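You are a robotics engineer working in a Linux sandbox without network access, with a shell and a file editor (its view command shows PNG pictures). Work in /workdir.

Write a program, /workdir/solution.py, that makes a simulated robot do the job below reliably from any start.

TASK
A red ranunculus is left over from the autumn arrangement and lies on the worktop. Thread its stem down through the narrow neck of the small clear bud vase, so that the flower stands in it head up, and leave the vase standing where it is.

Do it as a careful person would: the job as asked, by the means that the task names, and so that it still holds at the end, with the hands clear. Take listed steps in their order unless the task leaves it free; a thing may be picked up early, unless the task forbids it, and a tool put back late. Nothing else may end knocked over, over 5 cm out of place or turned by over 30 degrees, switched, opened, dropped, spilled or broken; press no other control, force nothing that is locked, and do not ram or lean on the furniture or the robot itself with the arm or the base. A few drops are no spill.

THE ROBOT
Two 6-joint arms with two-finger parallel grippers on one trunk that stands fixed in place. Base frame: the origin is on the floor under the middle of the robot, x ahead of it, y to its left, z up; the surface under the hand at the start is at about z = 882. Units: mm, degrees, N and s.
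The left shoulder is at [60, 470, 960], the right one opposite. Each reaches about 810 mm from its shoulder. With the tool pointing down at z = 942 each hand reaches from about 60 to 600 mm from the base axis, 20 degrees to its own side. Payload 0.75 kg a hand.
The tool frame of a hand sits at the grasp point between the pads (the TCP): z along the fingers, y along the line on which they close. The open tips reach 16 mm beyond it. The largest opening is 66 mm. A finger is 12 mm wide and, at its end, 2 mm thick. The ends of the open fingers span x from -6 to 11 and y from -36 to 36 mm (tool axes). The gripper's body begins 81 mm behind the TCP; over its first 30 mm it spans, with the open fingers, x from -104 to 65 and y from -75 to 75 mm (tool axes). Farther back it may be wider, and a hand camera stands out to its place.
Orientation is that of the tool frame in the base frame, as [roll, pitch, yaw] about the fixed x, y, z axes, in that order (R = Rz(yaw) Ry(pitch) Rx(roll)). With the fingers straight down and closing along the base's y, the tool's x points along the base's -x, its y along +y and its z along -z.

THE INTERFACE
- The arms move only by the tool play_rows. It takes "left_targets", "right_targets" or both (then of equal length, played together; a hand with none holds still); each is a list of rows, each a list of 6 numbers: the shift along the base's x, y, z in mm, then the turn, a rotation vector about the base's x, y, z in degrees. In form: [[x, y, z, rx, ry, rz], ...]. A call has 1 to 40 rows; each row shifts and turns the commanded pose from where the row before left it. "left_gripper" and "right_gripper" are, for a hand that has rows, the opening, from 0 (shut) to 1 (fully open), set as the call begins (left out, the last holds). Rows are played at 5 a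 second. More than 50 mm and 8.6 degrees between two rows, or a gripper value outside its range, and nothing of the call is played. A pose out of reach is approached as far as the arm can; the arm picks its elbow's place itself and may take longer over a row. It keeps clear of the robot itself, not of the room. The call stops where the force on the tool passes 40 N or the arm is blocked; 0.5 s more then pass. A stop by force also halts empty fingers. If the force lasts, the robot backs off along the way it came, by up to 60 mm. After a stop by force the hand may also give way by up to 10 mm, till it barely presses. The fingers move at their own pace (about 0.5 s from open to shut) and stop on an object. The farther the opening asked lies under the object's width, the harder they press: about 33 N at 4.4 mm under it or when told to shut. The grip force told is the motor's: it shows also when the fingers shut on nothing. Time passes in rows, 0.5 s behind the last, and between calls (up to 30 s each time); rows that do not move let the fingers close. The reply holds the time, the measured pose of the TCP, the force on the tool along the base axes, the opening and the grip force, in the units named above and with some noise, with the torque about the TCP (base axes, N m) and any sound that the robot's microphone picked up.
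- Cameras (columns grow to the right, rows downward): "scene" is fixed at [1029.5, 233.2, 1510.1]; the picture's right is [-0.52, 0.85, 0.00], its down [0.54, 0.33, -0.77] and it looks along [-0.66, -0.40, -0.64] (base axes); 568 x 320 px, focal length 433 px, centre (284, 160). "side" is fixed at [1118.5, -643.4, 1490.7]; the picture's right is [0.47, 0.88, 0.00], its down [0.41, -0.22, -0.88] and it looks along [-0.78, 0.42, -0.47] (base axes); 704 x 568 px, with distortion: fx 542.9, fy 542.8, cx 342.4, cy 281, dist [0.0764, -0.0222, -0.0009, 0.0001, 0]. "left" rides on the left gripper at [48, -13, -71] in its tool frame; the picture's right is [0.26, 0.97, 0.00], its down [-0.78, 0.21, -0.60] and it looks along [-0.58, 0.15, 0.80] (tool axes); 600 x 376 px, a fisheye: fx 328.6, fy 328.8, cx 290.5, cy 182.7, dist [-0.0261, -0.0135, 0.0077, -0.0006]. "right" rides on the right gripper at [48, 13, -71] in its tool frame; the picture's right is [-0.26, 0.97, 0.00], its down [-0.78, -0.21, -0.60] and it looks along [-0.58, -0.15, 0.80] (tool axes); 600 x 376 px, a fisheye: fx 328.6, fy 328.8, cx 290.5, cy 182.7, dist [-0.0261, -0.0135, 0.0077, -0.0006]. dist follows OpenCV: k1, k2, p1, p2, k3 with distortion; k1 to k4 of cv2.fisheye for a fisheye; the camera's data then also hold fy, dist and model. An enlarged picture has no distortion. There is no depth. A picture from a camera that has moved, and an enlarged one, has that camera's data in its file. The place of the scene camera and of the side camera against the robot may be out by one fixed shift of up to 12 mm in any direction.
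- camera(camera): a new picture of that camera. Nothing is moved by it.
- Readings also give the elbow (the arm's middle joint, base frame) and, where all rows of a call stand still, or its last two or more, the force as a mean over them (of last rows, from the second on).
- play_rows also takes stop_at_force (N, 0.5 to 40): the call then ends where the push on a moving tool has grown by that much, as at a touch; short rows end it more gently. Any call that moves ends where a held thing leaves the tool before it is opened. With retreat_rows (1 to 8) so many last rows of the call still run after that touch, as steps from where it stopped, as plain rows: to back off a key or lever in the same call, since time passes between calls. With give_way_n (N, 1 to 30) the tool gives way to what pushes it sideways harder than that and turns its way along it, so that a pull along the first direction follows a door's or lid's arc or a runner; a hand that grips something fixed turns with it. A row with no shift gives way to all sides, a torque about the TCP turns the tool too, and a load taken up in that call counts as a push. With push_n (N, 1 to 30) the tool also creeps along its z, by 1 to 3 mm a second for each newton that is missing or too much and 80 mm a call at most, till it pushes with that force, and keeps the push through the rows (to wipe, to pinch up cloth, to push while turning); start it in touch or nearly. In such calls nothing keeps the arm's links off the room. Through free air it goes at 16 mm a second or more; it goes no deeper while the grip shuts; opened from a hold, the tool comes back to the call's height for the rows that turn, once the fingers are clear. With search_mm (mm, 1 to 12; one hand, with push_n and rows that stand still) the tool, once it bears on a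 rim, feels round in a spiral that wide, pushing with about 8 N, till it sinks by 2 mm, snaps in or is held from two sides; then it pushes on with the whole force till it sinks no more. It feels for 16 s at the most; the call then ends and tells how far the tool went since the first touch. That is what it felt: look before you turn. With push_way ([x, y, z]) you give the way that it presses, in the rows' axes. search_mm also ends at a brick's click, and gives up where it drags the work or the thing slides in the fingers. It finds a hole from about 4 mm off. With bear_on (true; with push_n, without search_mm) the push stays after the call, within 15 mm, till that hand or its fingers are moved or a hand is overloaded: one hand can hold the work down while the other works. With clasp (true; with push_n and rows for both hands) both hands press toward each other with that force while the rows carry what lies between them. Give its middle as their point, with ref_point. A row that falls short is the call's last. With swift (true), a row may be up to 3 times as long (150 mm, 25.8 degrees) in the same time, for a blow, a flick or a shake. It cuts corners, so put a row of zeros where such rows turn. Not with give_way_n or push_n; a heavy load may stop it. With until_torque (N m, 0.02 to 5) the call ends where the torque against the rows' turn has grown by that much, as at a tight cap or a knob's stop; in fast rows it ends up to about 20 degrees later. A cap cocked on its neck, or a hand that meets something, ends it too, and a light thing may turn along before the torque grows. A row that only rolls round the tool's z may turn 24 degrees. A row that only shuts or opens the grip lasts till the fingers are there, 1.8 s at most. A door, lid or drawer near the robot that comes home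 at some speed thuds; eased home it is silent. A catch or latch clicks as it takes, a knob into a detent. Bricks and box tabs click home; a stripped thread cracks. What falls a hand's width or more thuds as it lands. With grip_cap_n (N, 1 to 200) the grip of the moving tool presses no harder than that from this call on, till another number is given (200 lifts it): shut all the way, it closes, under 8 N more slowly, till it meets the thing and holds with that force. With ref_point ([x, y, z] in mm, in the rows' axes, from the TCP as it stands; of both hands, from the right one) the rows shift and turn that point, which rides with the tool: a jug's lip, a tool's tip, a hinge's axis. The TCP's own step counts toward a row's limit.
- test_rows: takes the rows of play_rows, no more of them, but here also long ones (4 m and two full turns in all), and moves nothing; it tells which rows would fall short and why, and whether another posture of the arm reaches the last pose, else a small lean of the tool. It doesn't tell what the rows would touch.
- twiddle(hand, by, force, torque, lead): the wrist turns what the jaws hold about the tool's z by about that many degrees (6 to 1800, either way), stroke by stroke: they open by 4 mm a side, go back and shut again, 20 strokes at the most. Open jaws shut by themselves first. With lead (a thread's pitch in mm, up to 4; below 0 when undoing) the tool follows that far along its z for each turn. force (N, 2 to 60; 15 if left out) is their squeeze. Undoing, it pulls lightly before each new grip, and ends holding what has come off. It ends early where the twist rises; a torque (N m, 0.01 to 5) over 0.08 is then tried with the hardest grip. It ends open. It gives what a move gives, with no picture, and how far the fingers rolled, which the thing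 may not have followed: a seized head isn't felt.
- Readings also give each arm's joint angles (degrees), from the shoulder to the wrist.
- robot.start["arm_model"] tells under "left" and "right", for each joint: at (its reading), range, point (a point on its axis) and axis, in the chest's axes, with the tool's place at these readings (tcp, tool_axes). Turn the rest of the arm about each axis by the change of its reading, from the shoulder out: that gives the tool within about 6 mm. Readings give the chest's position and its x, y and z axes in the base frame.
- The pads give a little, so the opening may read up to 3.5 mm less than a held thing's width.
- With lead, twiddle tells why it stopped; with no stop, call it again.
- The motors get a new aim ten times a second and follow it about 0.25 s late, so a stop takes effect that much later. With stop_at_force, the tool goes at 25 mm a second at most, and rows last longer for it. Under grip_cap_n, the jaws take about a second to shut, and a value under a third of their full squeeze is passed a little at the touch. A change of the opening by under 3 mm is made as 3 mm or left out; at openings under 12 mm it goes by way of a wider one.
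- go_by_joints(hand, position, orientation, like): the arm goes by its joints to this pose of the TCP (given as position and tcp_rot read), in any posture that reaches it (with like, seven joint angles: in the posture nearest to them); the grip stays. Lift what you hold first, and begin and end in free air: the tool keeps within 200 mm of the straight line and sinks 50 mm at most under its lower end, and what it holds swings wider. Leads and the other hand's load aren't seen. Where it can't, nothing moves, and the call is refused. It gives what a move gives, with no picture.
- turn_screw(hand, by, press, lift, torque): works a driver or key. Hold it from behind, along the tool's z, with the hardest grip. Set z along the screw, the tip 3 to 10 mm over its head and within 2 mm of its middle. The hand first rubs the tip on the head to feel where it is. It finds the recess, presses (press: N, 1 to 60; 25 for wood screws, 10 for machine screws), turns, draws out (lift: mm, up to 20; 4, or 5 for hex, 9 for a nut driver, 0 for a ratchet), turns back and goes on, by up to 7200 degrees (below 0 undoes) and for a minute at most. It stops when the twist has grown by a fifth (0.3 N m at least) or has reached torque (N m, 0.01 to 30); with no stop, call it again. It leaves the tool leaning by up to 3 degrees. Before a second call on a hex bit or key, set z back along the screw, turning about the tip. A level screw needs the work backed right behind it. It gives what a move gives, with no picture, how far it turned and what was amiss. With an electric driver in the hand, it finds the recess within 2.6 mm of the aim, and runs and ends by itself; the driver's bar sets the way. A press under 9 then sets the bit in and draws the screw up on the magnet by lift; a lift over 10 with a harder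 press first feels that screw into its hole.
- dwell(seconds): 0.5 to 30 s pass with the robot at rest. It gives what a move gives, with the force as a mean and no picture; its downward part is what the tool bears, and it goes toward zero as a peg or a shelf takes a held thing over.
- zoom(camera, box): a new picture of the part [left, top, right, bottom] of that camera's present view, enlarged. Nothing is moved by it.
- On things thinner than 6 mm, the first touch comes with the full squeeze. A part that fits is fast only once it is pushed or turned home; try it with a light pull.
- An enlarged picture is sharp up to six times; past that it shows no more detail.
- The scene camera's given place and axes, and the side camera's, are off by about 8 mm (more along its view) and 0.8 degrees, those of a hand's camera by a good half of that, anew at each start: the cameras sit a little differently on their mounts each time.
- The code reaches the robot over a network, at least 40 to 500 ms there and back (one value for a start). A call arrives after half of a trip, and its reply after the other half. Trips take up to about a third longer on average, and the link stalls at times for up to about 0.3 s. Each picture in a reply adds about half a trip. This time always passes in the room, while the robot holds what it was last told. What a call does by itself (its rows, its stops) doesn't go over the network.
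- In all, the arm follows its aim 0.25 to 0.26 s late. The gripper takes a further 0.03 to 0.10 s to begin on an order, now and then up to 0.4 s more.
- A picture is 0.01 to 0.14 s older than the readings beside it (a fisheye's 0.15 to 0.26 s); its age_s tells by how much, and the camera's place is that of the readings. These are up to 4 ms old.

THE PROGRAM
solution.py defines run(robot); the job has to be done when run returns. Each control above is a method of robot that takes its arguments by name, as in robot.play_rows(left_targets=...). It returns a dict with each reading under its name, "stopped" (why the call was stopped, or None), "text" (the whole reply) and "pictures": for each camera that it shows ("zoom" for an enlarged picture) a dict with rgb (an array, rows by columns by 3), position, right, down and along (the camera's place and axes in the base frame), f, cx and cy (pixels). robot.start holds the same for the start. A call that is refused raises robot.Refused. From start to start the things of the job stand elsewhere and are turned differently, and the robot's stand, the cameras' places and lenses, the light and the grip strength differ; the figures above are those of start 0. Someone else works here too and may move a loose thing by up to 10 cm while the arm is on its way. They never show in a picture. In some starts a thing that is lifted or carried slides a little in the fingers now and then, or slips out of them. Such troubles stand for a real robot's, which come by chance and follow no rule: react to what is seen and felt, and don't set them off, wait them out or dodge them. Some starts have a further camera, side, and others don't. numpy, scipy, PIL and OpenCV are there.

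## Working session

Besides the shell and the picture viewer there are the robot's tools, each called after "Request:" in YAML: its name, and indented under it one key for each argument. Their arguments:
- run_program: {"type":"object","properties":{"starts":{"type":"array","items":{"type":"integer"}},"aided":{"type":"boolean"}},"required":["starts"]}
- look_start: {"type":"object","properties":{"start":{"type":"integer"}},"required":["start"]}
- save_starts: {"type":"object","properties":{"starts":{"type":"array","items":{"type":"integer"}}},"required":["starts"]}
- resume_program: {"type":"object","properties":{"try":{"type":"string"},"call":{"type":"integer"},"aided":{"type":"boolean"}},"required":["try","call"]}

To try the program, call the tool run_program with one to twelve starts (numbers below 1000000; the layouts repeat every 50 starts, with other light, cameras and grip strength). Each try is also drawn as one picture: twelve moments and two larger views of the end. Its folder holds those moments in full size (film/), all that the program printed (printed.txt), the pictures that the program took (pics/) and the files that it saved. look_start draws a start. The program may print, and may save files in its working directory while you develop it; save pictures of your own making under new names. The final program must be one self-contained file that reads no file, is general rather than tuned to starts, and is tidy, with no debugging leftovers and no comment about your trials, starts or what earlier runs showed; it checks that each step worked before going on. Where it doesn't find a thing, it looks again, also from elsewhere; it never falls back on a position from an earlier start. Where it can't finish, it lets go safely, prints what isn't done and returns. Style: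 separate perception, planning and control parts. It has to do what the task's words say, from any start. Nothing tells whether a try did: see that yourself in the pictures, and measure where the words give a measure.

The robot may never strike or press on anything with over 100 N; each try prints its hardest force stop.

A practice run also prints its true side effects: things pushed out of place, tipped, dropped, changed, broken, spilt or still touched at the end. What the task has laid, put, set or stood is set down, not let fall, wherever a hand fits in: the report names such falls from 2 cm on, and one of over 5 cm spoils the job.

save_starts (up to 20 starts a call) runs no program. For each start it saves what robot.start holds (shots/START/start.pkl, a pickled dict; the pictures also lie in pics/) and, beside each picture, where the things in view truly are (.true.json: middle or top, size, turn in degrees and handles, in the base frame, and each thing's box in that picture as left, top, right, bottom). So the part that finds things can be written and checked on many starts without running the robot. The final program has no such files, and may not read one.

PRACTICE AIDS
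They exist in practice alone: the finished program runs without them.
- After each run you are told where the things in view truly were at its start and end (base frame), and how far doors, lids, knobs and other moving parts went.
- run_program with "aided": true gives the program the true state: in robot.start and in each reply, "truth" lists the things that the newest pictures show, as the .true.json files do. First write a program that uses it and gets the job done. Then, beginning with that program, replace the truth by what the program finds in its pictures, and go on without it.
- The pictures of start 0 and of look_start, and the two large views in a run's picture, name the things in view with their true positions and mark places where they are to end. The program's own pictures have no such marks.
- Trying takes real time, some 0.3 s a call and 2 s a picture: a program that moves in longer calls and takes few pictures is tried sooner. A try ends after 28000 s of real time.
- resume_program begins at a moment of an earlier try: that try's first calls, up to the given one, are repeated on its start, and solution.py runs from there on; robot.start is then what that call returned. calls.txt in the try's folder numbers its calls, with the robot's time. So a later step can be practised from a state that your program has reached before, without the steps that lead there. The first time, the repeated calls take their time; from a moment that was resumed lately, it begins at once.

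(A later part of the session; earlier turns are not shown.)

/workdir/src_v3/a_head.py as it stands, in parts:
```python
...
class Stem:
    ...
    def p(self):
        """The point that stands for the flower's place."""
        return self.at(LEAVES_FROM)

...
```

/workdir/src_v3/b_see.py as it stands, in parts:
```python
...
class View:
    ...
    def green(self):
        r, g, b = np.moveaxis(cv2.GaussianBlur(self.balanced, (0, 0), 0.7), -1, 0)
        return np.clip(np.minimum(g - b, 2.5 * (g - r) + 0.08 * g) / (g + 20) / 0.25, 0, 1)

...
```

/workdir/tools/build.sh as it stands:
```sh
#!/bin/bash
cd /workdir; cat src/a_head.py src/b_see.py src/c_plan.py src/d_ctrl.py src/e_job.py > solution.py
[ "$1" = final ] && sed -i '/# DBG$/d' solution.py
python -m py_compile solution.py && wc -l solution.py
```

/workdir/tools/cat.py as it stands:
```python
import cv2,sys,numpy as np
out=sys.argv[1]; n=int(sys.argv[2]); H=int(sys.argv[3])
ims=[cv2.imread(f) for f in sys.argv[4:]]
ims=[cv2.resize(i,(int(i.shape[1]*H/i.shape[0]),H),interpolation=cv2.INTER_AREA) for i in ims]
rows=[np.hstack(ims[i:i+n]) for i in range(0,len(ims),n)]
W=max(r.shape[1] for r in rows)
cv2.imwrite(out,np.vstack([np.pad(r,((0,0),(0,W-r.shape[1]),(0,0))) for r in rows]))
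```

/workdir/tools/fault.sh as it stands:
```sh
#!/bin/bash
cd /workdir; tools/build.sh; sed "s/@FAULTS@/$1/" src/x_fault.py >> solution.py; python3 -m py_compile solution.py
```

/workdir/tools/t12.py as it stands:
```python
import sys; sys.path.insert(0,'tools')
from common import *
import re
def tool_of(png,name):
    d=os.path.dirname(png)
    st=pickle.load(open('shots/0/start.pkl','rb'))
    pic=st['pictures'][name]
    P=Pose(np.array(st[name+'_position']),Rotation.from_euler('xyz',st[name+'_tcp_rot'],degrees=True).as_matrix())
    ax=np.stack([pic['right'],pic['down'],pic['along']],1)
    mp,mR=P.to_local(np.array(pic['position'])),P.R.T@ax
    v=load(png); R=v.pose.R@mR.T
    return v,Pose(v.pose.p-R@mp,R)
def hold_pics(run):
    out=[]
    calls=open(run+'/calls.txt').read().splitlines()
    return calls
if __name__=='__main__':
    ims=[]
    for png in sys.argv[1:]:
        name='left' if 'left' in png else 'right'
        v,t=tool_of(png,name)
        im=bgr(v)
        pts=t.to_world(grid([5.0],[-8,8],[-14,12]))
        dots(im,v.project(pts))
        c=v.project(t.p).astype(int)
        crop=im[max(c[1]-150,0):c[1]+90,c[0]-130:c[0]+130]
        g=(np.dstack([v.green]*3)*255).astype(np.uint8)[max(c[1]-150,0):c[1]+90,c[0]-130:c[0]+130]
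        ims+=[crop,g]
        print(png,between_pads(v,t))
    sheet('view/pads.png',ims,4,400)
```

```bash
cd /workdir && cat > tools/t16.py <<'EOF'
import sys; sys.path.insert(0,'tools')
from t12 import *
out=[]
for run in sys.argv[1:]:
    pics=[p for p in sorted(glob.glob(run+'/pics/*_left.png')+glob.glob(run+'/pics/*_right.png')) if '/000_' not in p]
    vs=[tool_of(p,'left' if 'left' in p else 'right') for p in pics]
    for k in range(1,len(vs)):
        (a,ta),(b,tb)=vs[k-1],vs[k]
        if tb.p[2]>1100 and 915<ta.p[2]<960:
            ma,mb=(v.green[:200,220:420]>0.6 for v in (a,b))
            out.append(f"{os.path.basename(run)[9:]}:{(ma&mb).sum()/(ma|mb).sum():.2f}")
print(' '.join(out))
EOF
python3 tools/t16.py runs/025_* runs/030_* runs/031_* runs/032_* runs/033_* runs/034_* runs/035_*; tools/fault.sh '["moved_flower","moved_vase","moved_flower_late","moved_vase_carry","moved_vase_late"]'
```

```text
12:0.86 51:0.92 57:0.92 58:0.79 59:0.74 60:0.94 61:0.78 62:0.78 108:0.94 112:0.92 66:0.85 68:0.79 73:0.73 78:0.85 79:0.94 80:0.92 83:0.94 86:0.85 1001:0.90 133:0.64 150:0.57 2002:0.77 3:0.79 3004:0.94 4005:0.91 5006:0.80 53:0.90 6013:0.82 10014:0.94 11017:0.88 12019:0.93 13020:0.92 14021:0.84 3:0.00 3:0.00 3:0.85 7007:0.91 8009:0.94 9011:0.85 15022:0.96 16023:0.45 17024:0.58 66:0.91 201:0.89 202:0.90 204:0.86 205:0.00 207:0.87 208:0.94 210:0.94 211:0.77 213:0.00 213:0.83 215:0.79 218:0.67 219:0.78 202:0.91 205:0.96 207:0.93 208:0.94 210:0.95 215:0.80 218:0.90 219:0.75
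1906 solution.py
```

Request:
run_program:
  starts: [201,202,204,205,207,208,210,211,218,219]

```text
start 201: the program ran to its end; ended at 157 s after 97 calls; force stops 0; side effects: none; picture: runs/036_start201/film.png
truly, at the start (base frame, mm): ranunculus middle [460.0, -31.0, 893.0], turned 115.0 degrees; bud vase top [468.0, 131.0, 892.0], turned 12.0 degrees; food waste caddy handle middle [386.0, 300.0, 1033.0], turned to -94.0 degrees (shut -94.0, open 94.0); food waste caddy lid middle [481.0, 300.0, 1075.0], turned to -0.0 degrees (shut 0.0, open 108.0); bud vase middle [468.0, 131.0, 955.0], turned 12.0 degrees; food waste caddy middle [480.0, 300.0, 974.0], turned 90.0 degrees
truly, at the end (base frame, mm): ranunculus middle [469.0, 124.0, 998.0], turned 13.0 degrees; bud vase top [468.0, 131.0, 892.0], turned 12.0 degrees; food waste caddy handle middle [386.0, 300.0, 1033.0], turned to -94.0 degrees (shut -94.0, open 94.0); food waste caddy lid middle [481.0, 300.0, 1075.0], turned to -0.0 degrees (shut 0.0, open 108.0); food waste caddy middle [480.0, 300.0, 974.0], turned 90.0 degrees
truly, parts that move: food waste caddy handle turns from -94 (shut) to 94 (open) degrees: -94 at the start, -94 to -94 on the way, -94 at the end; food waste caddy lid turns from 0 (shut) to 108 (open) degrees: -0 at the start, -0 to -0 on the way, -0 at the end; leaf mist bottle trigger turns from 0 (shut) to 20 (open) degrees: -0 at the start, -0 to -0 on the way, -0 at the end
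['plan FAULT moved_flower_late', 'plan right 0 -15 None', 'The flower stands in the vase.']

start 202: the program ran to its end; ended at 146 s after 92 calls; force stops 0; side effects: none; picture: runs/036_start202/film.png
truly, at the start (base frame, mm): ranunculus middle [460.0, 19.0, 893.0], turned 115.0 degrees; bud vase top [359.0, 161.0, 892.0], turned -154.0 degrees; food waste caddy handle middle [386.0, 350.0, 1033.0], turned to -94.0 degrees (shut -94.0, open 94.0); food waste caddy lid middle [481.0, 350.0, 1075.0], turned to -0.0 degrees (shut 0.0, open 108.0); bud vase middle [359.0, 161.0, 955.0], turned -154.0 degrees; food waste caddy middle [480.0, 350.0, 974.0], turned 90.0 degrees
truly, at the end (base frame, mm): ranunculus middle [364.0, 154.0, 999.0], turned 32.0 degrees; bud vase top [359.0, 161.0, 892.0], turned -154.0 degrees; food waste caddy handle middle [386.0, 350.0, 1033.0], turned to -94.0 degrees (shut -94.0, open 94.0); food waste caddy lid middle [481.0, 350.0, 1075.0], turned to -0.0 degrees (shut 0.0, open 108.0); food waste caddy middle [480.0, 350.0, 974.0], turned 90.0 degrees; bud vase middle [359.0, 161.0, 955.0], turned -154.0 degrees
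truly, parts that move: food waste caddy handle turns from -94 (shut) to 94 (open) degrees: -94 at the start, -94 to -94 on the way, -94 at the end; food waste caddy lid turns from 0 (shut) to 108 (open) degrees: -0 at the start, -0 to -0 on the way, -0 at the end; leaf mist bottle trigger turns from 0 (shut) to 20 (open) degrees: -0 at the start, -0 to -0 on the way, -0 at the end
['plan FAULT moved_vase_late', 'plan left 18 0 None', 'arting over: the cameras do not show stem and vase well enough.', 'The flower stands in the vase.']

start 204: the program ran to its end; ended at 154 s after 77 calls; force stops 0; side effects: none; picture: runs/036_start204/film.png
truly, at the start (base frame, mm): ranunculus middle [460.0, -81.0, 893.0], turned 115.0 degrees; bud vase top [511.0, 82.0, 892.0], turned -18.0 degrees; food waste caddy handle middle [386.0, 250.0, 1033.0], turned to -94.0 degrees (shut -94.0, open 94.0); food waste caddy lid middle [481.0, 250.0, 1075.0], turned to -0.0 degrees (shut 0.0, open 108.0); food waste caddy middle [480.0, 250.0, 974.0], turned 90.0 degrees; bud vase middle [511.0, 82.0, 955.0], turned -18.0 degrees
truly, at the end (base frame, mm): ranunculus middle [459.0, -82.0, 892.0], turned 71.0 degrees; bud vase top [511.0, 82.0, 892.0], turned -18.0 degrees; food waste caddy handle middle [386.0, 250.0, 1033.0], turned to -94.0 degrees (shut -94.0, open 94.0); food waste caddy lid middle [481.0, 250.0, 1075.0], turned to -0.0 degrees (shut 0.0, open 108.0); food waste caddy middle [480.0, 250.0, 974.0], turned 90.0 degrees
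truly, parts that move: food waste caddy handle turns from -94 (shut) to 94 (open) degrees: -94 at the start, -94 to -94 on the way, -94 at the end; food waste caddy lid turns from 0 (shut) to 108 (open) degrees: -0 at the start, -0 to -0 on the way, -0 at the end; leaf mist bottle trigger turns from 0 (shut) to 20 (open) degrees: -0 at the start, -0 to -0 on the way, -0 at the end
['plan FAULT moved_flower_late', 'plan right 10 0 None', 'Starting over: the vase cannot be reached with this hold.', 'plan left 18 0 None', 'arting over: the flower is not where it was.', 'plan left 18 0 None', 'arting over: the flower is not where it was.', 'plan left 18 0 None', 'arting over: the flower is not where it was.', 'plan left 18 0 None', 'arting over: the flower is not where it was.', 'plan left 18 0 None', 'arting over: the flower is not where it was.', 'Not done: the flower does not show standing in the vase.']

start 205: the program ran to its end; ended at 134 s after 78 calls; force stops 0; side effects: none; picture: runs/036_start205/film.png
truly, at the start (base frame, mm): ranunculus middle [460.0, -31.0, 893.0], turned 115.0 degrees; bud vase top [438.0, 122.0, 892.0], turned -59.0 degrees; food waste caddy handle middle [386.0, 300.0, 1033.0], turned to -94.0 degrees (shut -94.0, open 94.0); food waste caddy lid middle [481.0, 300.0, 1075.0], turned to -0.0 degrees (shut 0.0, open 108.0); food waste caddy middle [480.0, 300.0, 974.0], turned 90.0 degrees; bud vase middle [438.0, 122.0, 955.0], turned -59.0 degrees; woody acacia branch middle [764.0, -725.0, 890.0], turned -5.0 degrees
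truly, at the end (base frame, mm): ranunculus middle [445.0, 119.0, 999.0], turned 66.0 degrees; bud vase top [438.0, 122.0, 892.0], turned -59.0 degrees; food waste caddy handle middle [386.0, 300.0, 1033.0], turned to -94.0 degrees (shut -94.0, open 94.0); food waste caddy lid middle [481.0, 300.0, 1075.0], turned to -0.0 degrees (shut 0.0, open 108.0); food waste caddy middle [480.0, 300.0, 974.0], turned 90.0 degrees
truly, parts that move: food waste caddy handle turns from -94 (shut) to 94 (open) degrees: -94 at the start, -94 to -94 on the way, -94 at the end; food waste caddy lid turns from 0 (shut) to 108 (open) degrees: -0 at the start, -0 to -0 on the way, -0 at the end; leaf mist bottle trigger turns from 0 (shut) to 20 (open) degrees: -0 at the start, -0 to -0 on the way, -0 at the end
['plan FAULT moved_vase', 'plan right 0 -15 None', 'plan right 0 -15 None', 'The flower stands in the vase.']

start 207: the program ran to its end; ended at 145 s after 110 calls; force stops 0; side effects: none; picture: runs/036_start207/film.png
truly, at the start (base frame, mm): ranunculus middle [460.0, -31.0, 893.0], turned 115.0 degrees; bud vase top [481.0, 106.0, 892.0], turned -172.0 degrees; food waste caddy handle middle [386.0, 300.0, 1033.0], turned to -94.0 degrees (shut -94.0, open 94.0); food waste caddy lid middle [481.0, 300.0, 1075.0], turned to -0.0 degrees (shut 0.0, open 108.0); food waste caddy middle [480.0, 300.0, 974.0], turned 90.0 degrees; bud vase middle [481.0, 106.0, 955.0], turned -172.0 degrees
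truly, at the end (base frame, mm): ranunculus middle [487.0, 103.0, 998.0], turned 69.0 degrees; bud vase top [481.0, 106.0, 892.0], turned -172.0 degrees; food waste caddy handle middle [386.0, 300.0, 1033.0], turned to -94.0 degrees (shut -94.0, open 94.0); food waste caddy lid middle [481.0, 300.0, 1075.0], turned to -0.0 degrees (shut 0.0, open 108.0); food waste caddy middle [480.0, 300.0, 974.0], turned 90.0 degrees
truly, parts that move: food waste caddy handle turns from -94 (shut) to 94 (open) degrees: -94 at the start, -94 to -94 on the way, -94 at the end; food waste caddy lid turns from 0 (shut) to 108 (open) degrees: -0 at the start, -0 to -0 on the way, -0 at the end; leaf mist bottle trigger turns from 0 (shut) to 20 (open) degrees: -0 at the start, -0 to -0 on the way, -0 at the end
['plan FAULT moved_flower', 'plan right 0 0 None', 'plan right 0 -15 None', 'The flower stands in the vase.']

start 208: the program ran to its end; ended at 113 s after 76 calls; force stops 0; side effects: none; picture: runs/036_start208/film.png
truly, at the start (base frame, mm): ranunculus middle [460.0, -31.0, 893.0], turned 115.0 degrees; bud vase top [407.0, 114.0, 892.0], turned 34.0 degrees; food waste caddy handle middle [386.0, 300.0, 1033.0], turned to -94.0 degrees (shut -94.0, open 94.0); food waste caddy lid middle [481.0, 300.0, 1075.0], turned to -0.0 degrees (shut 0.0, open 108.0); bud vase middle [407.0, 114.0, 955.0], turned 34.0 degrees; food waste caddy middle [480.0, 300.0, 974.0], turned 90.0 degrees
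truly, at the end (base frame, mm): ranunculus middle [401.0, 118.0, 998.0], turned -121.0 degrees; bud vase top [407.0, 114.0, 892.0], turned 35.0 degrees; food waste caddy handle middle [386.0, 300.0, 1033.0], turned to -94.0 degrees (shut -94.0, open 94.0); food waste caddy lid middle [481.0, 300.0, 1075.0], turned to -0.0 degrees (shut 0.0, open 108.0); food waste caddy middle [480.0, 300.0, 974.0], turned 90.0 degrees
truly, parts that move: food waste caddy handle turns from -94 (shut) to 94 (open) degrees: -94 at the start, -94 to -94 on the way, -94 at the end; food waste caddy lid turns from 0 (shut) to 108 (open) degrees: -0 at the start, -0 to -0 on the way, -0 at the end; leaf mist bottle trigger turns from 0 (shut) to 20 (open) degrees: -0 at the start, -0 to -0 on the way, -0 at the end
['plan FAULT moved_vase_carry', 'plan right 0 -15 None', 'The flower stands in the vase.']

start 210: the program ran to its end; ended at 114 s after 72 calls; force stops 0; side effects: none; picture: runs/036_start210/film.png
truly, at the start (base frame, mm): ranunculus middle [460.0, -31.0, 893.0], turned 115.0 degrees; bud vase top [429.0, 113.0, 892.0], turned -83.0 degrees; food waste caddy handle middle [386.0, 300.0, 1033.0], turned to -94.0 degrees (shut -94.0, open 94.0); bud vase middle [429.0, 113.0, 955.0], turned -83.0 degrees; food waste caddy lid middle [481.0, 300.0, 1075.0], turned to -0.0 degrees (shut 0.0, open 108.0); food waste caddy middle [480.0, 300.0, 974.0], turned 90.0 degrees
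truly, at the end (base frame, mm): ranunculus middle [436.0, 109.0, 999.0], turned 53.0 degrees; bud vase top [429.0, 113.0, 892.0], turned -83.0 degrees; food waste caddy handle middle [386.0, 300.0, 1033.0], turned to -94.0 degrees (shut -94.0, open 94.0); food waste caddy lid middle [481.0, 300.0, 1075.0], turned to -0.0 degrees (shut 0.0, open 108.0); food waste caddy middle [480.0, 300.0, 974.0], turned 90.0 degrees
truly, parts that move: food waste caddy handle turns from -94 (shut) to 94 (open) degrees: -94 at the start, -94 to -94 on the way, -94 at the end; food waste caddy lid turns from 0 (shut) to 108 (open) degrees: -0 at the start, -0 to -0 on the way, -0 at the end; leaf mist bottle trigger turns from 0 (shut) to 20 (open) degrees: -0 at the start, -0 to -0 on the way, -0 at the end
['plan FAULT moved_flower', 'plan right 0 -28 None', 'plan right 0 -15 None', 'The flower stands in the vase.']

start 211: the program ran to its end; ended at 100 s after 73 calls; force stops 0; side effects: none; picture: runs/036_start211/film.png
truly, at the start (base frame, mm): ranunculus middle [510.0, 19.0, 893.0], turned 115.0 degrees; bud vase top [495.0, 166.0, 892.0], turned -16.0 degrees; food waste caddy handle middle [436.0, 350.0, 1033.0], turned to -94.0 degrees (shut -94.0, open 94.0); food waste caddy lid middle [531.0, 350.0, 1075.0], turned to -0.0 degrees (shut 0.0, open 108.0); food waste caddy middle [530.0, 350.0, 974.0], turned 90.0 degrees; bud vase middle [495.0, 166.0, 955.0], turned -16.0 degrees
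truly, at the end (base frame, mm): ranunculus middle [492.0, 157.0, 999.0], turned -32.0 degrees; bud vase top [495.0, 166.0, 892.0], turned -16.0 degrees; food waste caddy handle middle [436.0, 350.0, 1033.0], turned to -94.0 degrees (shut -94.0, open 94.0); food waste caddy lid middle [531.0, 350.0, 1075.0], turned to -0.0 degrees (shut 0.0, open 108.0); food waste caddy middle [530.0, 350.0, 974.0], turned 90.0 degrees
truly, parts that move: food waste caddy handle turns from -94 (shut) to 94 (open) degrees: -94 at the start, -94 to -94 on the way, -94 at the end; food waste caddy lid turns from 0 (shut) to 108 (open) degrees: -0 at the start, -0 to -0 on the way, -0 at the end
['plan FAULT moved_vase_carry', 'plan left 30 0 None', 'The flower stands in the vase.']

start 218: the program ran to its end; ended at 223 s after 118 calls; force stops 0; side effects: none; picture: runs/036_start218/film.png
truly, at the start (base frame, mm): ranunculus middle [460.0, -31.0, 893.0], turned 115.0 degrees; bud vase top [512.0, 125.0, 892.0], turned -87.0 degrees; food waste caddy handle middle [386.0, 300.0, 1033.0], turned to -94.0 degrees (shut -94.0, open 94.0); food waste caddy lid middle [481.0, 300.0, 1075.0], turned to -0.0 degrees (shut 0.0, open 108.0); food waste caddy middle [480.0, 300.0, 974.0], turned 90.0 degrees; bud vase middle [512.0, 125.0, 955.0], turned -87.0 degrees
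truly, at the end (base frame, mm): ranunculus middle [515.0, 118.0, 999.0], turned 18.0 degrees; bud vase top [512.0, 125.0, 892.0], turned -87.0 degrees; food waste caddy handle middle [386.0, 300.0, 1033.0], turned to -94.0 degrees (shut -94.0, open 94.0); food waste caddy lid middle [481.0, 300.0, 1075.0], turned to -0.0 degrees (shut 0.0, open 108.0); food waste caddy middle [480.0, 300.0, 974.0], turned 90.0 degrees
truly, parts that move: food waste caddy handle turns from -94 (shut) to 94 (open) degrees: -94 at the start, -94 to -94 on the way, -94 at the end; food waste caddy lid turns from 0 (shut) to 108 (open) degrees: -0 at the start, -0 to -0 on the way, -0 at the end; leaf mist bottle trigger turns from 0 (shut) to 20 (open) degrees: -0 at the start, -0 to -0 on the way, -0 at the end
['plan FAULT moved_vase_late', 'plan left 25 0 None', 'arting over: the cameras do not show stem and vase well enough.', 'The flower stands in the vase.']

start 219: the program ran to its end; ended at 184 s after 109 calls; force stops 0; side effects: none; picture: runs/036_start219/film.png
truly, at the start (base frame, mm): ranunculus middle [460.0, -31.0, 893.0], turned 115.0 degrees; bud vase top [419.0, 117.0, 892.0], turned 143.0 degrees; food waste caddy handle middle [386.0, 300.0, 1033.0], turned to -94.0 degrees (shut -94.0, open 94.0); bud vase middle [419.0, 117.0, 955.0], turned 143.0 degrees; food waste caddy lid middle [481.0, 300.0, 1075.0], turned to -0.0 degrees (shut 0.0, open 108.0); food waste caddy middle [480.0, 300.0, 974.0], turned 90.0 degrees
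truly, at the end (base frame, mm): ranunculus middle [426.0, 114.0, 999.0], turned 65.0 degrees; bud vase top [419.0, 117.0, 892.0], turned 143.0 degrees; food waste caddy handle middle [386.0, 300.0, 1033.0], turned to -94.0 degrees (shut -94.0, open 94.0); food waste caddy lid middle [481.0, 300.0, 1075.0], turned to -0.0 degrees (shut 0.0, open 108.0); food waste caddy middle [480.0, 300.0, 974.0], turned 90.0 degrees
truly, parts that move: food waste caddy handle turns from -94 (shut) to 94 (open) degrees: -94 at the start, -94 to -94 on the way, -94 at the end; food waste caddy lid turns from 0 (shut) to 108 (open) degrees: -0 at the start, -0 to -0 on the way, -0 at the end; leaf mist bottle trigger turns from 0 (shut) to 20 (open) degrees: -0 at the start, -0 to -0 on the way, -0 at the end
['plan FAULT moved_vase_late', 'plan right 0 -15 None', 'arting over: the cameras do not show stem and vase well enough.', 'The flower stands in the vase.']
```

```bash
cd /workdir && head -16 runs/036_start204/log.txt | cut -c1-240; ls runs/033_start16023/pics/*_left.png runs/031_start150/pics/*_left.png runs/033_start17024/pics/*_left.png | tr '\n' ' ' | sed 's#runs/##g;s#/pics##g'; python3 tools/cat.py view/a.png 2 330 $(for r in 033_start16023 031_start150 033_start17024; do ls runs/$r/pics/*_left.png | tail -2; done)
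```

```text
plan FAULT moved_flower_late
 side F0.60 V0.72[514  76] C0.41[486 240]
 scene F0.93 V?0.38>0.80/0.78 V0.80[514  70] C0.47[484 232]
plan right 10 0 None
 side F0.62 V0.71[514  76] C0.40[486 240]

*** fault moved_flower_late
[ 25. -95.   0.]
  under 0.58 [-37.4 107.5] [2.5 2.1] 10/0 m31  under 0.73 [0.1 1.2] [ 2.4 11.9] 10/0 m29 feel [13.7  7.2  4.8  2.9  2.8] F8  under 0.59 [ 2.9 -0.3] [ 2.4 17.9] along -2.3 across -0.4 sag 2.8
 pads 232 width 1.5 V0.71[514  76] C0.41[486 240]
  threading [-30.  -8.   1.   5.   7.] [50. 53. 53. 50. 48.]
Starting over: the vase cannot be reached with this hold.
 pads 236 width 1.5 feel [12.4  4.1  1.4 -0.4 -0.4] F5 side F0.62 V0.71[514  76] C0.40[486 240]
plan left 18 0 None
 side F0.60 V0.70[514  76] C0.39[482 241]
  under 0.26 [  24.3 -109.5] [2.6 6.2]Starting over: the flower is not where it was.
031_start150/000_left.png 031_start150/059_left.png 031_start150/062_left.png 031_start150/074_left.png 031_start150/078_left.png 031_start150/083_left.png 033_start16023/000_left.png 033_start16023/062_left.png 033_start16023/065_left.png 033_start16023/067_left.png 033_start16023/069_left.png 033_start16023/083_left.png 033_start16023/087_left.png 033_start16023/095_left.png 033_start17024/000_left.png 033_start17024/017_left.png 033_start17024/020_left.png 033_start17024/031_left.png 033_start17024/039_left.png 033_start17024/043_left.png 033_start17024/051_left.png 
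```

View /workdir/view/a.png

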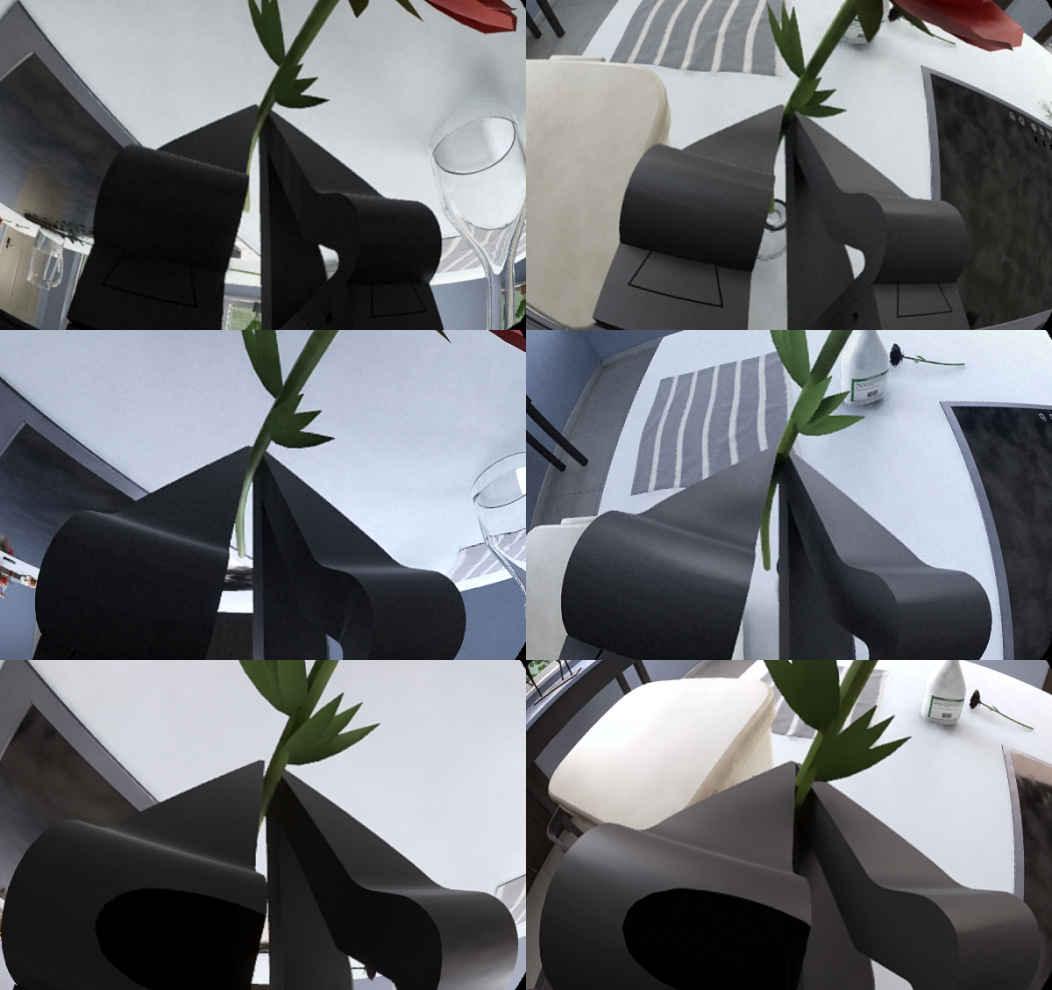

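```bash
cd /workdir; ls; wc -l src/*.py; cat src/e_job.py
```

```text
__pycache__
pics
runs
shots
solution.py
src
src_v1
src_v2
src_v3
start0
tools
view
   179 src/a_head.py
   509 src/b_see.py
   452 src/c_plan.py
   242 src/d_ctrl.py
   524 src/e_job.py
    15 src/x_body.py
    72 src/x_collect.py
    59 src/x_fault.py
    35 src/x_pre.py
  2087 total


class Rig:
    """Both hands and all cameras, with the chart of what they have seen."""

    def __init__(self, robot):
        machine = Machine(robot)
        self.hands = {name: Hand(machine, name) for name in ("right", "left")}
        self.eyes = Eyes(machine, self.hands)
        self.chart = Chart()

    def other(self, hand):
        return self.hands["left" if hand.name == "right" else "right"]

    def room_for(self, hand):
        other = self.other(hand)
        return self.chart.room.plus(other.arm.balls(other.q))

    def holds(self, hand):
        """Whether the hand has the stem, which is too thin to tell by the opening."""
        if not hand.shut:
            return False
        green = green_at_pads(self.eyes.look(hand.name), hand.pose)
        print(f" pads {green} width {hand.width}", end="")  # DBG
        return green > 60

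    def go_to_any(self, hand, poses, held=None):
        """Travel to the first of the poses to which there is a clear way, and return it; or None."""
        room = self.room_for(hand)
        for pose in poses:
            if hand.way_to(room, pose, held) is not None:
                hand.travel(room, pose, held)
                return pose
        return None

    def park(self, *hands):
        away = [hand for hand in hands if norm(hand.pose.p - parking_pose(hand.arm).p) > 20]
        for hand in [hand for hand in away if not self.go_to_any(hand, [parking_pose(hand.arm)])]:
            hand.travel(self.room_for(hand), parking_pose(hand.arm))

    def survey(self, wanted, fresh=()):
        """Look for things with the fixed cameras; returns the names of those seen, with those that are fresh already."""
        fresh = set(fresh)
        for camera in self.eyes.fixed:
            if camera not in self.chart.shifts or not fresh.issuperset(wanted):
                self.chart.enter(camera, self.eyes.scan(camera, wanted), fresh)
        return fresh

    def search(self, wanted):
        """Survey; for what does not show, take each arm out of the way in turn and look from above with its camera."""
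        fresh = self.survey(wanted)
        for hand in self.hands.values():
            if fresh.issuperset(wanted):
                break
            hand.grip(OPEN)
            for pose in plan_lookouts(self.room_for(hand), hand.arm, hand.mount):
                if not fresh.issuperset(wanted) and self.go_to_any(hand, [pose]):
                    fresh = self.survey(wanted, fresh)
                    if not fresh.issuperset(wanted):
                        self.chart.enter(None, self.eyes.scan(hand.name, wanted), fresh)
            self.park(hand)
        self.chart.searched = self.chart.searched or "caddy" in wanted
        return fresh


class Gauge:
    """Measures an upright stem against the vase, with the fixed cameras and the free hand's."""

    def __init__(self, rig, holder, postures=()):
        self.rig, self.holder, self.postures = rig, holder, list(postures)
        self.watcher = rig.other(holder)
        self.fixes = {}                     # per camera that has found the vase: its place from there, its turn
        self.views = []                     # the latest views that show the vase

    def locate(self, camera, points, slack):
        """An enlarged view of the vase and the points, aligned on the vase, or None if that does not show.
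        With it: the vase's place and turn from there if its rim is clear, and how far it has strayed (mm)."""
        chart, fix = self.rig.chart, self.fixes.get(camera)
        mouth = chart.vase + VASE_HEIGHT * UP
        if fix:
            offset = self.rig.eyes.place(camera) + (VASE_HEIGHT * UP - fix.p) @ fix.R - mouth
        else:
            offset = -chart.shifts.get(camera, np.zeros(3))
        within = 26 if fix or camera in chart.shifts else 66
        view = self.rig.eyes.zoom(camera, np.vstack([chart.vase, mouth, points]) + offset, max(within, slack) + 22)
        if view is None:
            return None, None, np.inf
        guess = view.with_pose(Pose(chart.vase + fix.p, fix.R @ view.pose.R)) if fix else view.aimed(mouth + offset, mouth)
        aligned, whole, rim = align_on_vase(guess, chart.vase, within, shift_only=bool(fix))
        print(f"  {camera} {whole:.2f} {rim:.2f}", end="")  # DBG
        if not (whole > 0.4 and fix or whole > 0.33 and rim > 0.3):
            return None, None, np.inf
        return (aligned, Pose(aligned.pose.p - chart.vase, aligned.pose.R @ view.pose.R.T) if rim > 0.5 else None,
                norm(aligned.project(mouth) - guess.project(mouth)) / guess.scale(mouth))

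    def trace(self, camera, expected, top, slack):
        view, fix, _ = self.locate(camera, expected.at([top, top + 25]), slack)
        if view is None:
            return None
        if fix:
            self.fixes[camera] = fix
        self.views.append(view)
        trace = trace_stem(view, expected, top, slack)
        print(f" {trace and len(trace.pixels)}", end="")  # DBG
        return trace

    def vase_at_rest(self):
        """Whether the vase shows just where it was last found."""
        strays = [self.locate(camera, self.rig.chart.vase, 0)[2] for camera in self.fixes]
        print(f" strays {np.round(strays, 1)}")  # DBG
        return max([stray for stray in strays if stray < np.inf], default=np.inf) < 4

    def traces(self, expected, top, slack):
        """The stem in the fixed cameras, and in the free hand's if that is out to watch."""
        self.views = []
        watching = norm(self.watcher.pose.p - parking_pose(self.watcher.arm).p) > 20
        cameras = self.rig.eyes.fixed + [self.watcher.name] * int(watching)
        return [trace for trace in (self.trace(camera, expected, top, slack) for camera in cameras) if trace]

    def fit(self, traces, expected, top):
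        stem, _ = fit_stem(traces, expected)
        stem, miss = fit_stem([trace_stem(trace.view, stem, top, 9) or trace for trace in traces], stem)
        print(f" miss {miss:.1f} spread {self.spread(traces):.2f}", end="")  # DBG
        return stem if miss < 2.5 else None

    def spread(self, traces):
        return spread([trace.view.pose.p for trace in traces], self.rig.chart.vase)

    def move_watcher(self, stem, eyes_known, eyes_tried):
        vantages = plan_vantages(self.rig.chart.room, self.watcher.arm, self.watcher.mount, self.holder.arm,
                                 [self.holder.q] + self.postures, stem, eyes_known, eyes_tried)
        self.watcher.grip(OPEN)
        self.fixes.pop(self.watcher.name, None)
        return self.rig.go_to_any(self.watcher, vantages[:5])

    def glance(self, expected, top, slack=15):
        """The stem as far as the cameras tell from where they stand, or None."""
        traces = self.traces(expected, top, slack)
        if self.spread(traces) < 0.14:
            traces = sorted(traces, key=lambda trace: len(trace.pixels))[-1:]
        return self.fit(traces, expected, top) if traces else None

    def measure(self, expected, top, slack=36):
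        """The stem from its cut end up to the length top, as seen from two sides, or None if it does not show."""
        traces = self.traces(expected, top, slack)
        tried = [view.pose.p for view in self.views if view.on_hand]
        for moves in range(4):
            if self.spread(traces) > (0.14 if tried else 0.3):
                stem = self.fit(traces, expected, top)
                if stem:
                    return stem
                traces = traces[-1:]
            if moves == 3 or not self.move_watcher(expected, [trace.view.pose.p for trace in traces], tried):
                return None
            tried.append(self.rig.eyes.place(self.watcher.name))
            trace = self.trace(self.watcher.name, expected, top, slack)
            traces += [trace] if trace else []


# ======================================================================================
# The job
# ======================================================================================

THINGS = ("flower", "vase", "caddy")


class BadHold(Trouble):
    """The flower has to be put back and taken anew."""


class Picking:
    """Takes the flower from the worktop with one hand, and lays it down again."""

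    def __init__(self, rig, grasp, move):
        self.rig, self.chart, self.grasp, self.move = rig, rig.chart, grasp, move
        self.hand = rig.hands[grasp.arm.name]
        self.sag = 0.0                      # how much higher the hand reads than it is
        self.confirmed = False              # whether a fixed camera has seen the flower since the hand set out

    @property
    def flower(self):
        return self.chart.things["flower"]

    def look_down(self, within):
        """The flower as the hand's own camera sees it."""
        view = self.rig.eyes.look(self.hand.name)
        stem, clearness = flower_near(view.with_pose(view.pose.shifted(-self.sag * UP)), self.flower, within)
        print(f"  under {clearness:.2f} {(stem.p - self.flower.p).round(1)[:2]} {stem.lying.round(1)[2:]}", end="")  # DBG
        if clearness < 0.35:
            raise Trouble("the flower is not where it was")
        return stem

    def hover(self):
        """Take the hand high over the flower. Returns whether flower and vase are still where they were."""
        room = self.rig.room_for(self.hand)
        self.hand.grip(OPEN)
        self.hand.travel(room, plan_hover(room, self.grasp, self.flower))
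        before = dict(self.chart.things)
        self.confirmed = "flower" in self.rig.survey(THINGS)
        return all(norm(self.chart.things[name].p - before[name].p) < 24 for name in ("flower", "vase"))

    def approach(self):
        """Bring the open fingers close over the flower, and the chart in line with what their camera sees."""
        for count, within in enumerate((78, 36, 24, 24)):
            stem = self.look_down(within)
            error = stem.p - self.flower.p
            if self.confirmed or norm(error) < 35:
                self.chart.shift(error)
            self.chart.things["flower"] = stem
            room, planned = self.rig.room_for(self.hand), self.grasp
            if not count or planned.margin(room, stem) < ENOUGH / 2:
                self.grasp = planned.adapted(room, stem, self.move)
            print(f" {self.grasp.lean}/{self.grasp.roll} m{self.grasp.margin(room, stem):.0f}", end="")  # DBG
            if self.grasp.margin(room, stem) < -3:
                raise Trouble("the flower is harder to reach than it seemed")
            if count and norm(error) < 12 and self.grasp == planned:
                return
            self.hand.move(self.grasp.pose(stem, 55), 14)

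    def take(self):
        """Grip the stem and lift it. Returns the flower in the tool frame."""
        hand = self.hand
        self.approach()
        hand.grip(PICK_OPENING, 2)
        for spare in (16, 8, 8):
            pose = self.grasp.pose(self.flower).shifted(self.sag * UP)
            self.sag += hand.feel(pose, pose.R[:, 2], spare)
            self.chart.things["flower"] = self.look_down(18)
            along, across, _ = hand.pose.to_local(self.flower.at(HOLD_AT) + self.sag * UP)
            print(f" along {along:.1f} across {across:.1f} sag {self.sag:.1f}")  # DBG
            if abs(along) < 4.5 and abs(across) < 5:
                break
        if abs(along) > 9 or abs(across) > 9:
            raise Trouble("the fingers do not come down round the bare stem")
        held = self.flower.shifted(self.sag * UP - across * hand.pose.R[:, 1]).seen_from(hand.pose)
        hand.grip(0, 6, grip_cap_n=20)
        if hand.width > 9:
            hand.grip(PICK_OPENING, 3)
            raise Trouble("the fingers have caught more than the bare stem")
        hand.move(hand.pose.shifted(30 * UP - 15 * hand.pose.R[:, 2]), 10)
        return held

    def lay_down(self, held, move):
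        """Set the held flower down about so much away from where it lay."""
        poses = plan_layings(self.rig.room_for(self.hand), self.grasp, held, self.flower, move)
        above = self.rig.go_to_any(self.hand, [pose.shifted((self.sag + 35) * UP) for pose in poses], held)
        if above is None:
            raise Trouble("there is no clear way to lay the flower down")
        self.hand.feel(above.shifted(-35 * UP), -UP, 12)
        self.hand.grip(PICK_OPENING, 3)
        self.hand.move(self.hand.pose.shifted(way_back(self.hand.pose)))


class Threading:
    """Feeds the held flower down the neck of the vase and lets it go."""

    def __init__(self, rig, hand, held):
        self.rig, self.chart, self.hand, self.held = rig, rig.chart, hand, held
        self.taken_at = holding_place(held)
        self.azimuths = self.margins = self.gauge = None
        self.inside = False

    @property
    def stem(self):
        return self.held.carried_by(self.hand.pose)

    @property
    def depth(self):
        return TABLE_Z + VASE_HEIGHT - self.stem.nodes[0, 2]

    @property
    def off(self):
        return off_middle(self.stem, self.chart.vase)

    @property
    def bare(self):
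        """How much of the stem is sure to lie under the fingers."""
        return min(holding_place(self.held), self.taken_at)

    @property
    def full_depth(self):
        """The depth with the fingers just over the rim. Where they hold was seen more exactly than their height reads."""
        place = holding_place(self.held)
        return min(np.clip(self.taken_at, place - 12, place + 12), LEAVES_FROM) - RIM_GAP

    def plan(self, now=None):
        self.azimuths, self.margins = plan_threading(self.chart.room, self.hand.arm, self.held, now)
        print(f"  threading {self.margins.round()} {np.degrees(self.azimuths).round()}")  # DBG
        if self.margins[:-1].min() < -6:
            raise BadHold("the vase cannot be reached with this hold")

    def pose_at(self, depth):
        return threading_poses(self.held, self.chart.vase, depth, np.interp(depth, THREAD_DEPTHS, self.azimuths))

    def go(self, depth, pace):
        self.hand.move(self.pose_at(depth), pace)
        self.hand.settle(self.pose_at(depth), self.held.at(max(depth - 20, 0)))

    def take_in(self, stem):
        """Shift the chart so that the measured stem passes between the pads."""
        pose = self.hand.pose
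        sunk = stem.place_at_height(self.stem.nodes[0, 2])
        if self.inside and sunk < 25:       # the glass bends the sight of the cut end by nearly that much
            stem = stem.slid(sunk)
        pads = pose.to_world(self.held.at(holding_place(self.held)) * [0, 0, 1])
        shift = (pads - stem.at(stem.place_at_height(pads[2]))) * [1, 1, 0]
        self.chart.shift(shift)
        self.held = stem.shifted(shift).seen_from(pose)
        print(f" | shift {shift.round()[:2]} depth {self.depth:.0f} off {self.off:.1f} hold {holding_place(self.held):.0f}")  # DBG

    def sight(self, slack=36):
        """The held stem, and whether it was seen from two sides."""
        stem = self.gauge.measure(self.stem, self.bare - 12, slack)
        guess = stem or self.gauge.glance(self.stem, self.bare - 12, slack)
        if guess is None:
            raise Trouble("the cameras do not show stem and vase well enough")
        return guess, stem is not None

    def present(self):
        """Stand the flower over the vase, wherever that is by the time it gets there."""
        for arrived in range(3):
            if not self.rig.holds(self.hand):
                raise Trouble("the flower is not in the fingers")
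            before = self.chart.vase
            self.rig.survey(("vase", "caddy"))
            if arrived and norm(self.chart.vase - before) < 15:
                break
            self.plan()
            self.hand.travel(self.rig.room_for(self.hand), self.pose_at(THREAD_DEPTHS[0]), self.held)
        self.gauge = Gauge(self.rig, self.hand, [self.hand.arm.inverse(self.pose_at(THREAD_DEPTHS[-2]))[0]])

    def aim(self):
        """Bring the cut end close over the middle of the mouth."""
        for count in range(8):
            stem, sure = self.sight(36 if count else 66)
            self.take_in(stem)
            if self.bare < LEAST_HOLD:
                raise BadHold("the stem has slid too far in the fingers")
            self.plan(self.hand.q)
            swing = norm(rotvec(self.pose_at(self.depth).R @ self.hand.pose.R.T))
            if sure and self.off < (3.0 if count < 5 else 4.5) and self.depth > -16 and swing < np.radians(8):
                return
            if self.depth > -12 and self.off > 5:
                self.hand.move(self.hand.pose.shifted((self.depth + 18) * UP), 8)
            if swing > np.radians(25):
                self.rig.park(self.gauge.watcher)
                self.hand.travel(self.rig.room_for(self.hand), self.pose_at(THREAD_DEPTHS[0]), self.held)
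                self.gauge = Gauge(self.rig, self.hand, [self.hand.arm.inverse(self.pose_at(THREAD_DEPTHS[-2]))[0]])
            else:
                self.go(-9 if sure and self.off < 25 else -20, 8)
        raise Trouble("the stem does not come to rest over the mouth")

    def feed(self):
        """Lower the stem until the fingers are just over the rim, correcting its course on the way."""
        self.go(THREAD_DEPTHS[1], 5)
        stem, _ = self.sight()
        self.inside = off_middle(stem, self.chart.vase) < 8 and stem.nodes[0, 2] < TABLE_Z + VASE_HEIGHT - 4
        self.take_in(stem)
        if not self.inside:
            raise Trouble("the stem does not show inside the neck")
        for depth in THREAD_DEPTHS[2:-1]:
            self.go(max(min(depth, self.full_depth), self.depth), 5)
            stem = self.gauge.glance(self.stem, self.bare - 12)
            if stem and off_middle(stem, self.chart.vase) < 8:
                self.take_in(stem)
        if self.margins[-1] > 4 and self.depth < self.full_depth:
            self.go(self.full_depth, 5)

    def withdraw(self):
        """Take the stem back up the way it came, if it is down by the vase."""
        if self.gauge is not None:
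            aside = (self.hand.pose.p - self.pose_at(self.depth).p) * [1, 1, 0]
            for depth in THREAD_DEPTHS[THREAD_DEPTHS < self.depth - 5][::-1]:
                self.hand.move(self.pose_at(depth).shifted(aside), 6)
        self.gauge, self.inside = None, False

    def release(self):
        """Let the flower sink between the opening fingers, and draw them away without taking it along."""
        hand = self.hand
        opening, ways_out = plan_release(self.chart.room, hand.arm, hand.pose)
        hand.grip(opening, 5, grip_cap_n=200)
        self.chart.filled = True
        start = hand.pose
        for count, pose in enumerate(ways_out):
            if count:
                hand.move(start, 6)
            hand.move(pose, 6)
            print(f" open {opening} out {(hand.pose.p - start.p).round()}", end="")  # DBG
            if self.gauge.vase_at_rest():
                break
        hand.move(hand.pose.shifted(way_back(hand.pose)), 8)


class Job:
    """Tries until the flower stands in the vase, each time from what it finds."""

    ATTEMPTS = 14
    REPEATS = 5                             # of one and the same trouble

    def __init__(self, robot):
        self.rig = Rig(robot)
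        self.chart = self.rig.chart
        self.hands = list(self.rig.hands.values())
        self.picking = None
        self.threading = None               # while a hand has the flower
        self.last_holder = None             # once the stem may have been left in the neck

    def stands(self, gauge):
        """Whether the flower stands head up with its stem through the neck."""
        stem = gauge.measure(standing_stem(self.chart.vase), LEAVES_FROM - 2)
        if stem is None:
            return False
        print(f" | final end {(stem.nodes[0] - self.chart.vase).round(1)} off {off_middle(stem, self.chart.vase):.1f} head {[int(shows_head(view, stem)) for view in gauge.views]}")  # DBG
        return (off_middle(stem, self.chart.vase) < 10 and stem.nodes[0, 2] < TABLE_Z + 70
                and any(shows_head(view, stem) for view in gauge.views))

    def fetch(self):
        """Find the flower and pick it up, or only move it to where it can be taken better."""
        missing = {"flower", "vase"} - self.rig.search(THINGS)
        if missing:
            raise Trouble(f"found no {' and no '.join(sorted(missing))} on the worktop")
        self.chart.filled = False
        for _ in range(3):
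            grasp, move = plan_pick(self.chart.room, [hand.arm for hand in self.hands], self.chart.things["flower"])
            if grasp is None:
                raise Trouble("neither hand can take the flower where it lies")
            print(f"plan {grasp.arm.name} {grasp.lean} {grasp.roll} {move}")  # DBG
            self.picking = Picking(self.rig, grasp, move)
            self.rig.park(self.rig.other(self.picking.hand))
            if self.picking.hover():
                break
        self.threading = Threading(self.rig, self.picking.hand, self.picking.take())
        if move is not None:
            if not self.rig.holds(self.picking.hand):
                raise Trouble("the flower is not in the fingers")
            self.lay_down(move)

    def lay_down(self, move):
        self.picking.lay_down(self.threading.held, move)
        self.threading = None

    def thread(self):
        """Stand the held flower in the vase; returns whether it shows there."""
        threading = self.threading
        threading.present()
        threading.aim()
        self.last_holder = threading.hand
        threading.feed()
        self.threading = None
        threading.release()
        self.rig.park(threading.hand)
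        threading.gauge.postures = []
        return self.stands(threading.gauge)

    def attempt(self):
        if self.threading is None:
            self.rig.park(*self.hands)
            if self.last_holder and "vase" in self.rig.search(["vase"]):
                if self.stands(Gauge(self.rig, self.last_holder)):
                    return True
                self.rig.park(*self.hands)
            self.fetch()
        return self.threading is not None and self.thread()

    def recover(self, put_back):
        """Get the hands clear after trouble; a flower that is still held stays so, unless it is to be put back."""
        threading = self.threading
        if threading and self.rig.holds(threading.hand):
            if threading.inside and threading.depth > THREAD_DEPTHS[2] + 10:
                self.threading = None
                threading.release()
                return
            threading.withdraw()
            self.rig.park(self.rig.other(threading.hand))
            if put_back:
                self.lay_down(np.zeros(3))
            return
        self.threading = None
        for hand in self.hands:
            if hand.shut or hand.pose.p[2] < TABLE_Z + VASE_HEIGHT + 60:
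                level = hand.pose.R[2, 2] > -0.7
                hand.grip(OPEN if level else max(hand.width, PICK_OPENING), 3)
                hand.move(hand.pose.shifted(way_back(hand.pose)), 8)

    def wind_up(self, unsettled):
        """End with the flower let go and both hands clear."""
        for _ in range(3):
            try:
                if unsettled:
                    self.recover(put_back=True)
                self.rig.park(*self.hands)
                return
            except Trouble as trouble:
                print(f"Could not get the hands clear: {trouble}.")
                unsettled = True

    def run(self):
        trouble, stands, told = None, False, []
        for count in range(self.ATTEMPTS):
            try:
                if trouble:
                    self.recover(put_back=isinstance(trouble, BadHold) or count % 3 == 0)
                trouble = None
                stands = self.attempt()
            except Trouble as new:
                trouble = new
                told.append(str(trouble))
                print(f"Starting over: {trouble}.")
            if stands or trouble and told.count(str(trouble)) >= self.REPEATS:
                break
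        self.wind_up(unsettled=trouble is not None)
        print("The flower stands in the vase." if stands else "Not done: the flower does not show standing in the vase.")


def run(robot):
    Job(robot).run()


_run = run  # DBG
def run(robot):  # DBG
    import sys, contextlib  # DBG
    with open("log.txt", "w") as f, contextlib.redirect_stdout(f):  # DBG
        _run(robot)  # DBG
    print([l.strip()[l.find("Starting") if "Starting" in l else -60:][:110] for l in open("log.txt") if any(k in l for k in ("Starting", "Not done", "stands", "plan", "Could"))])  # DBG
```

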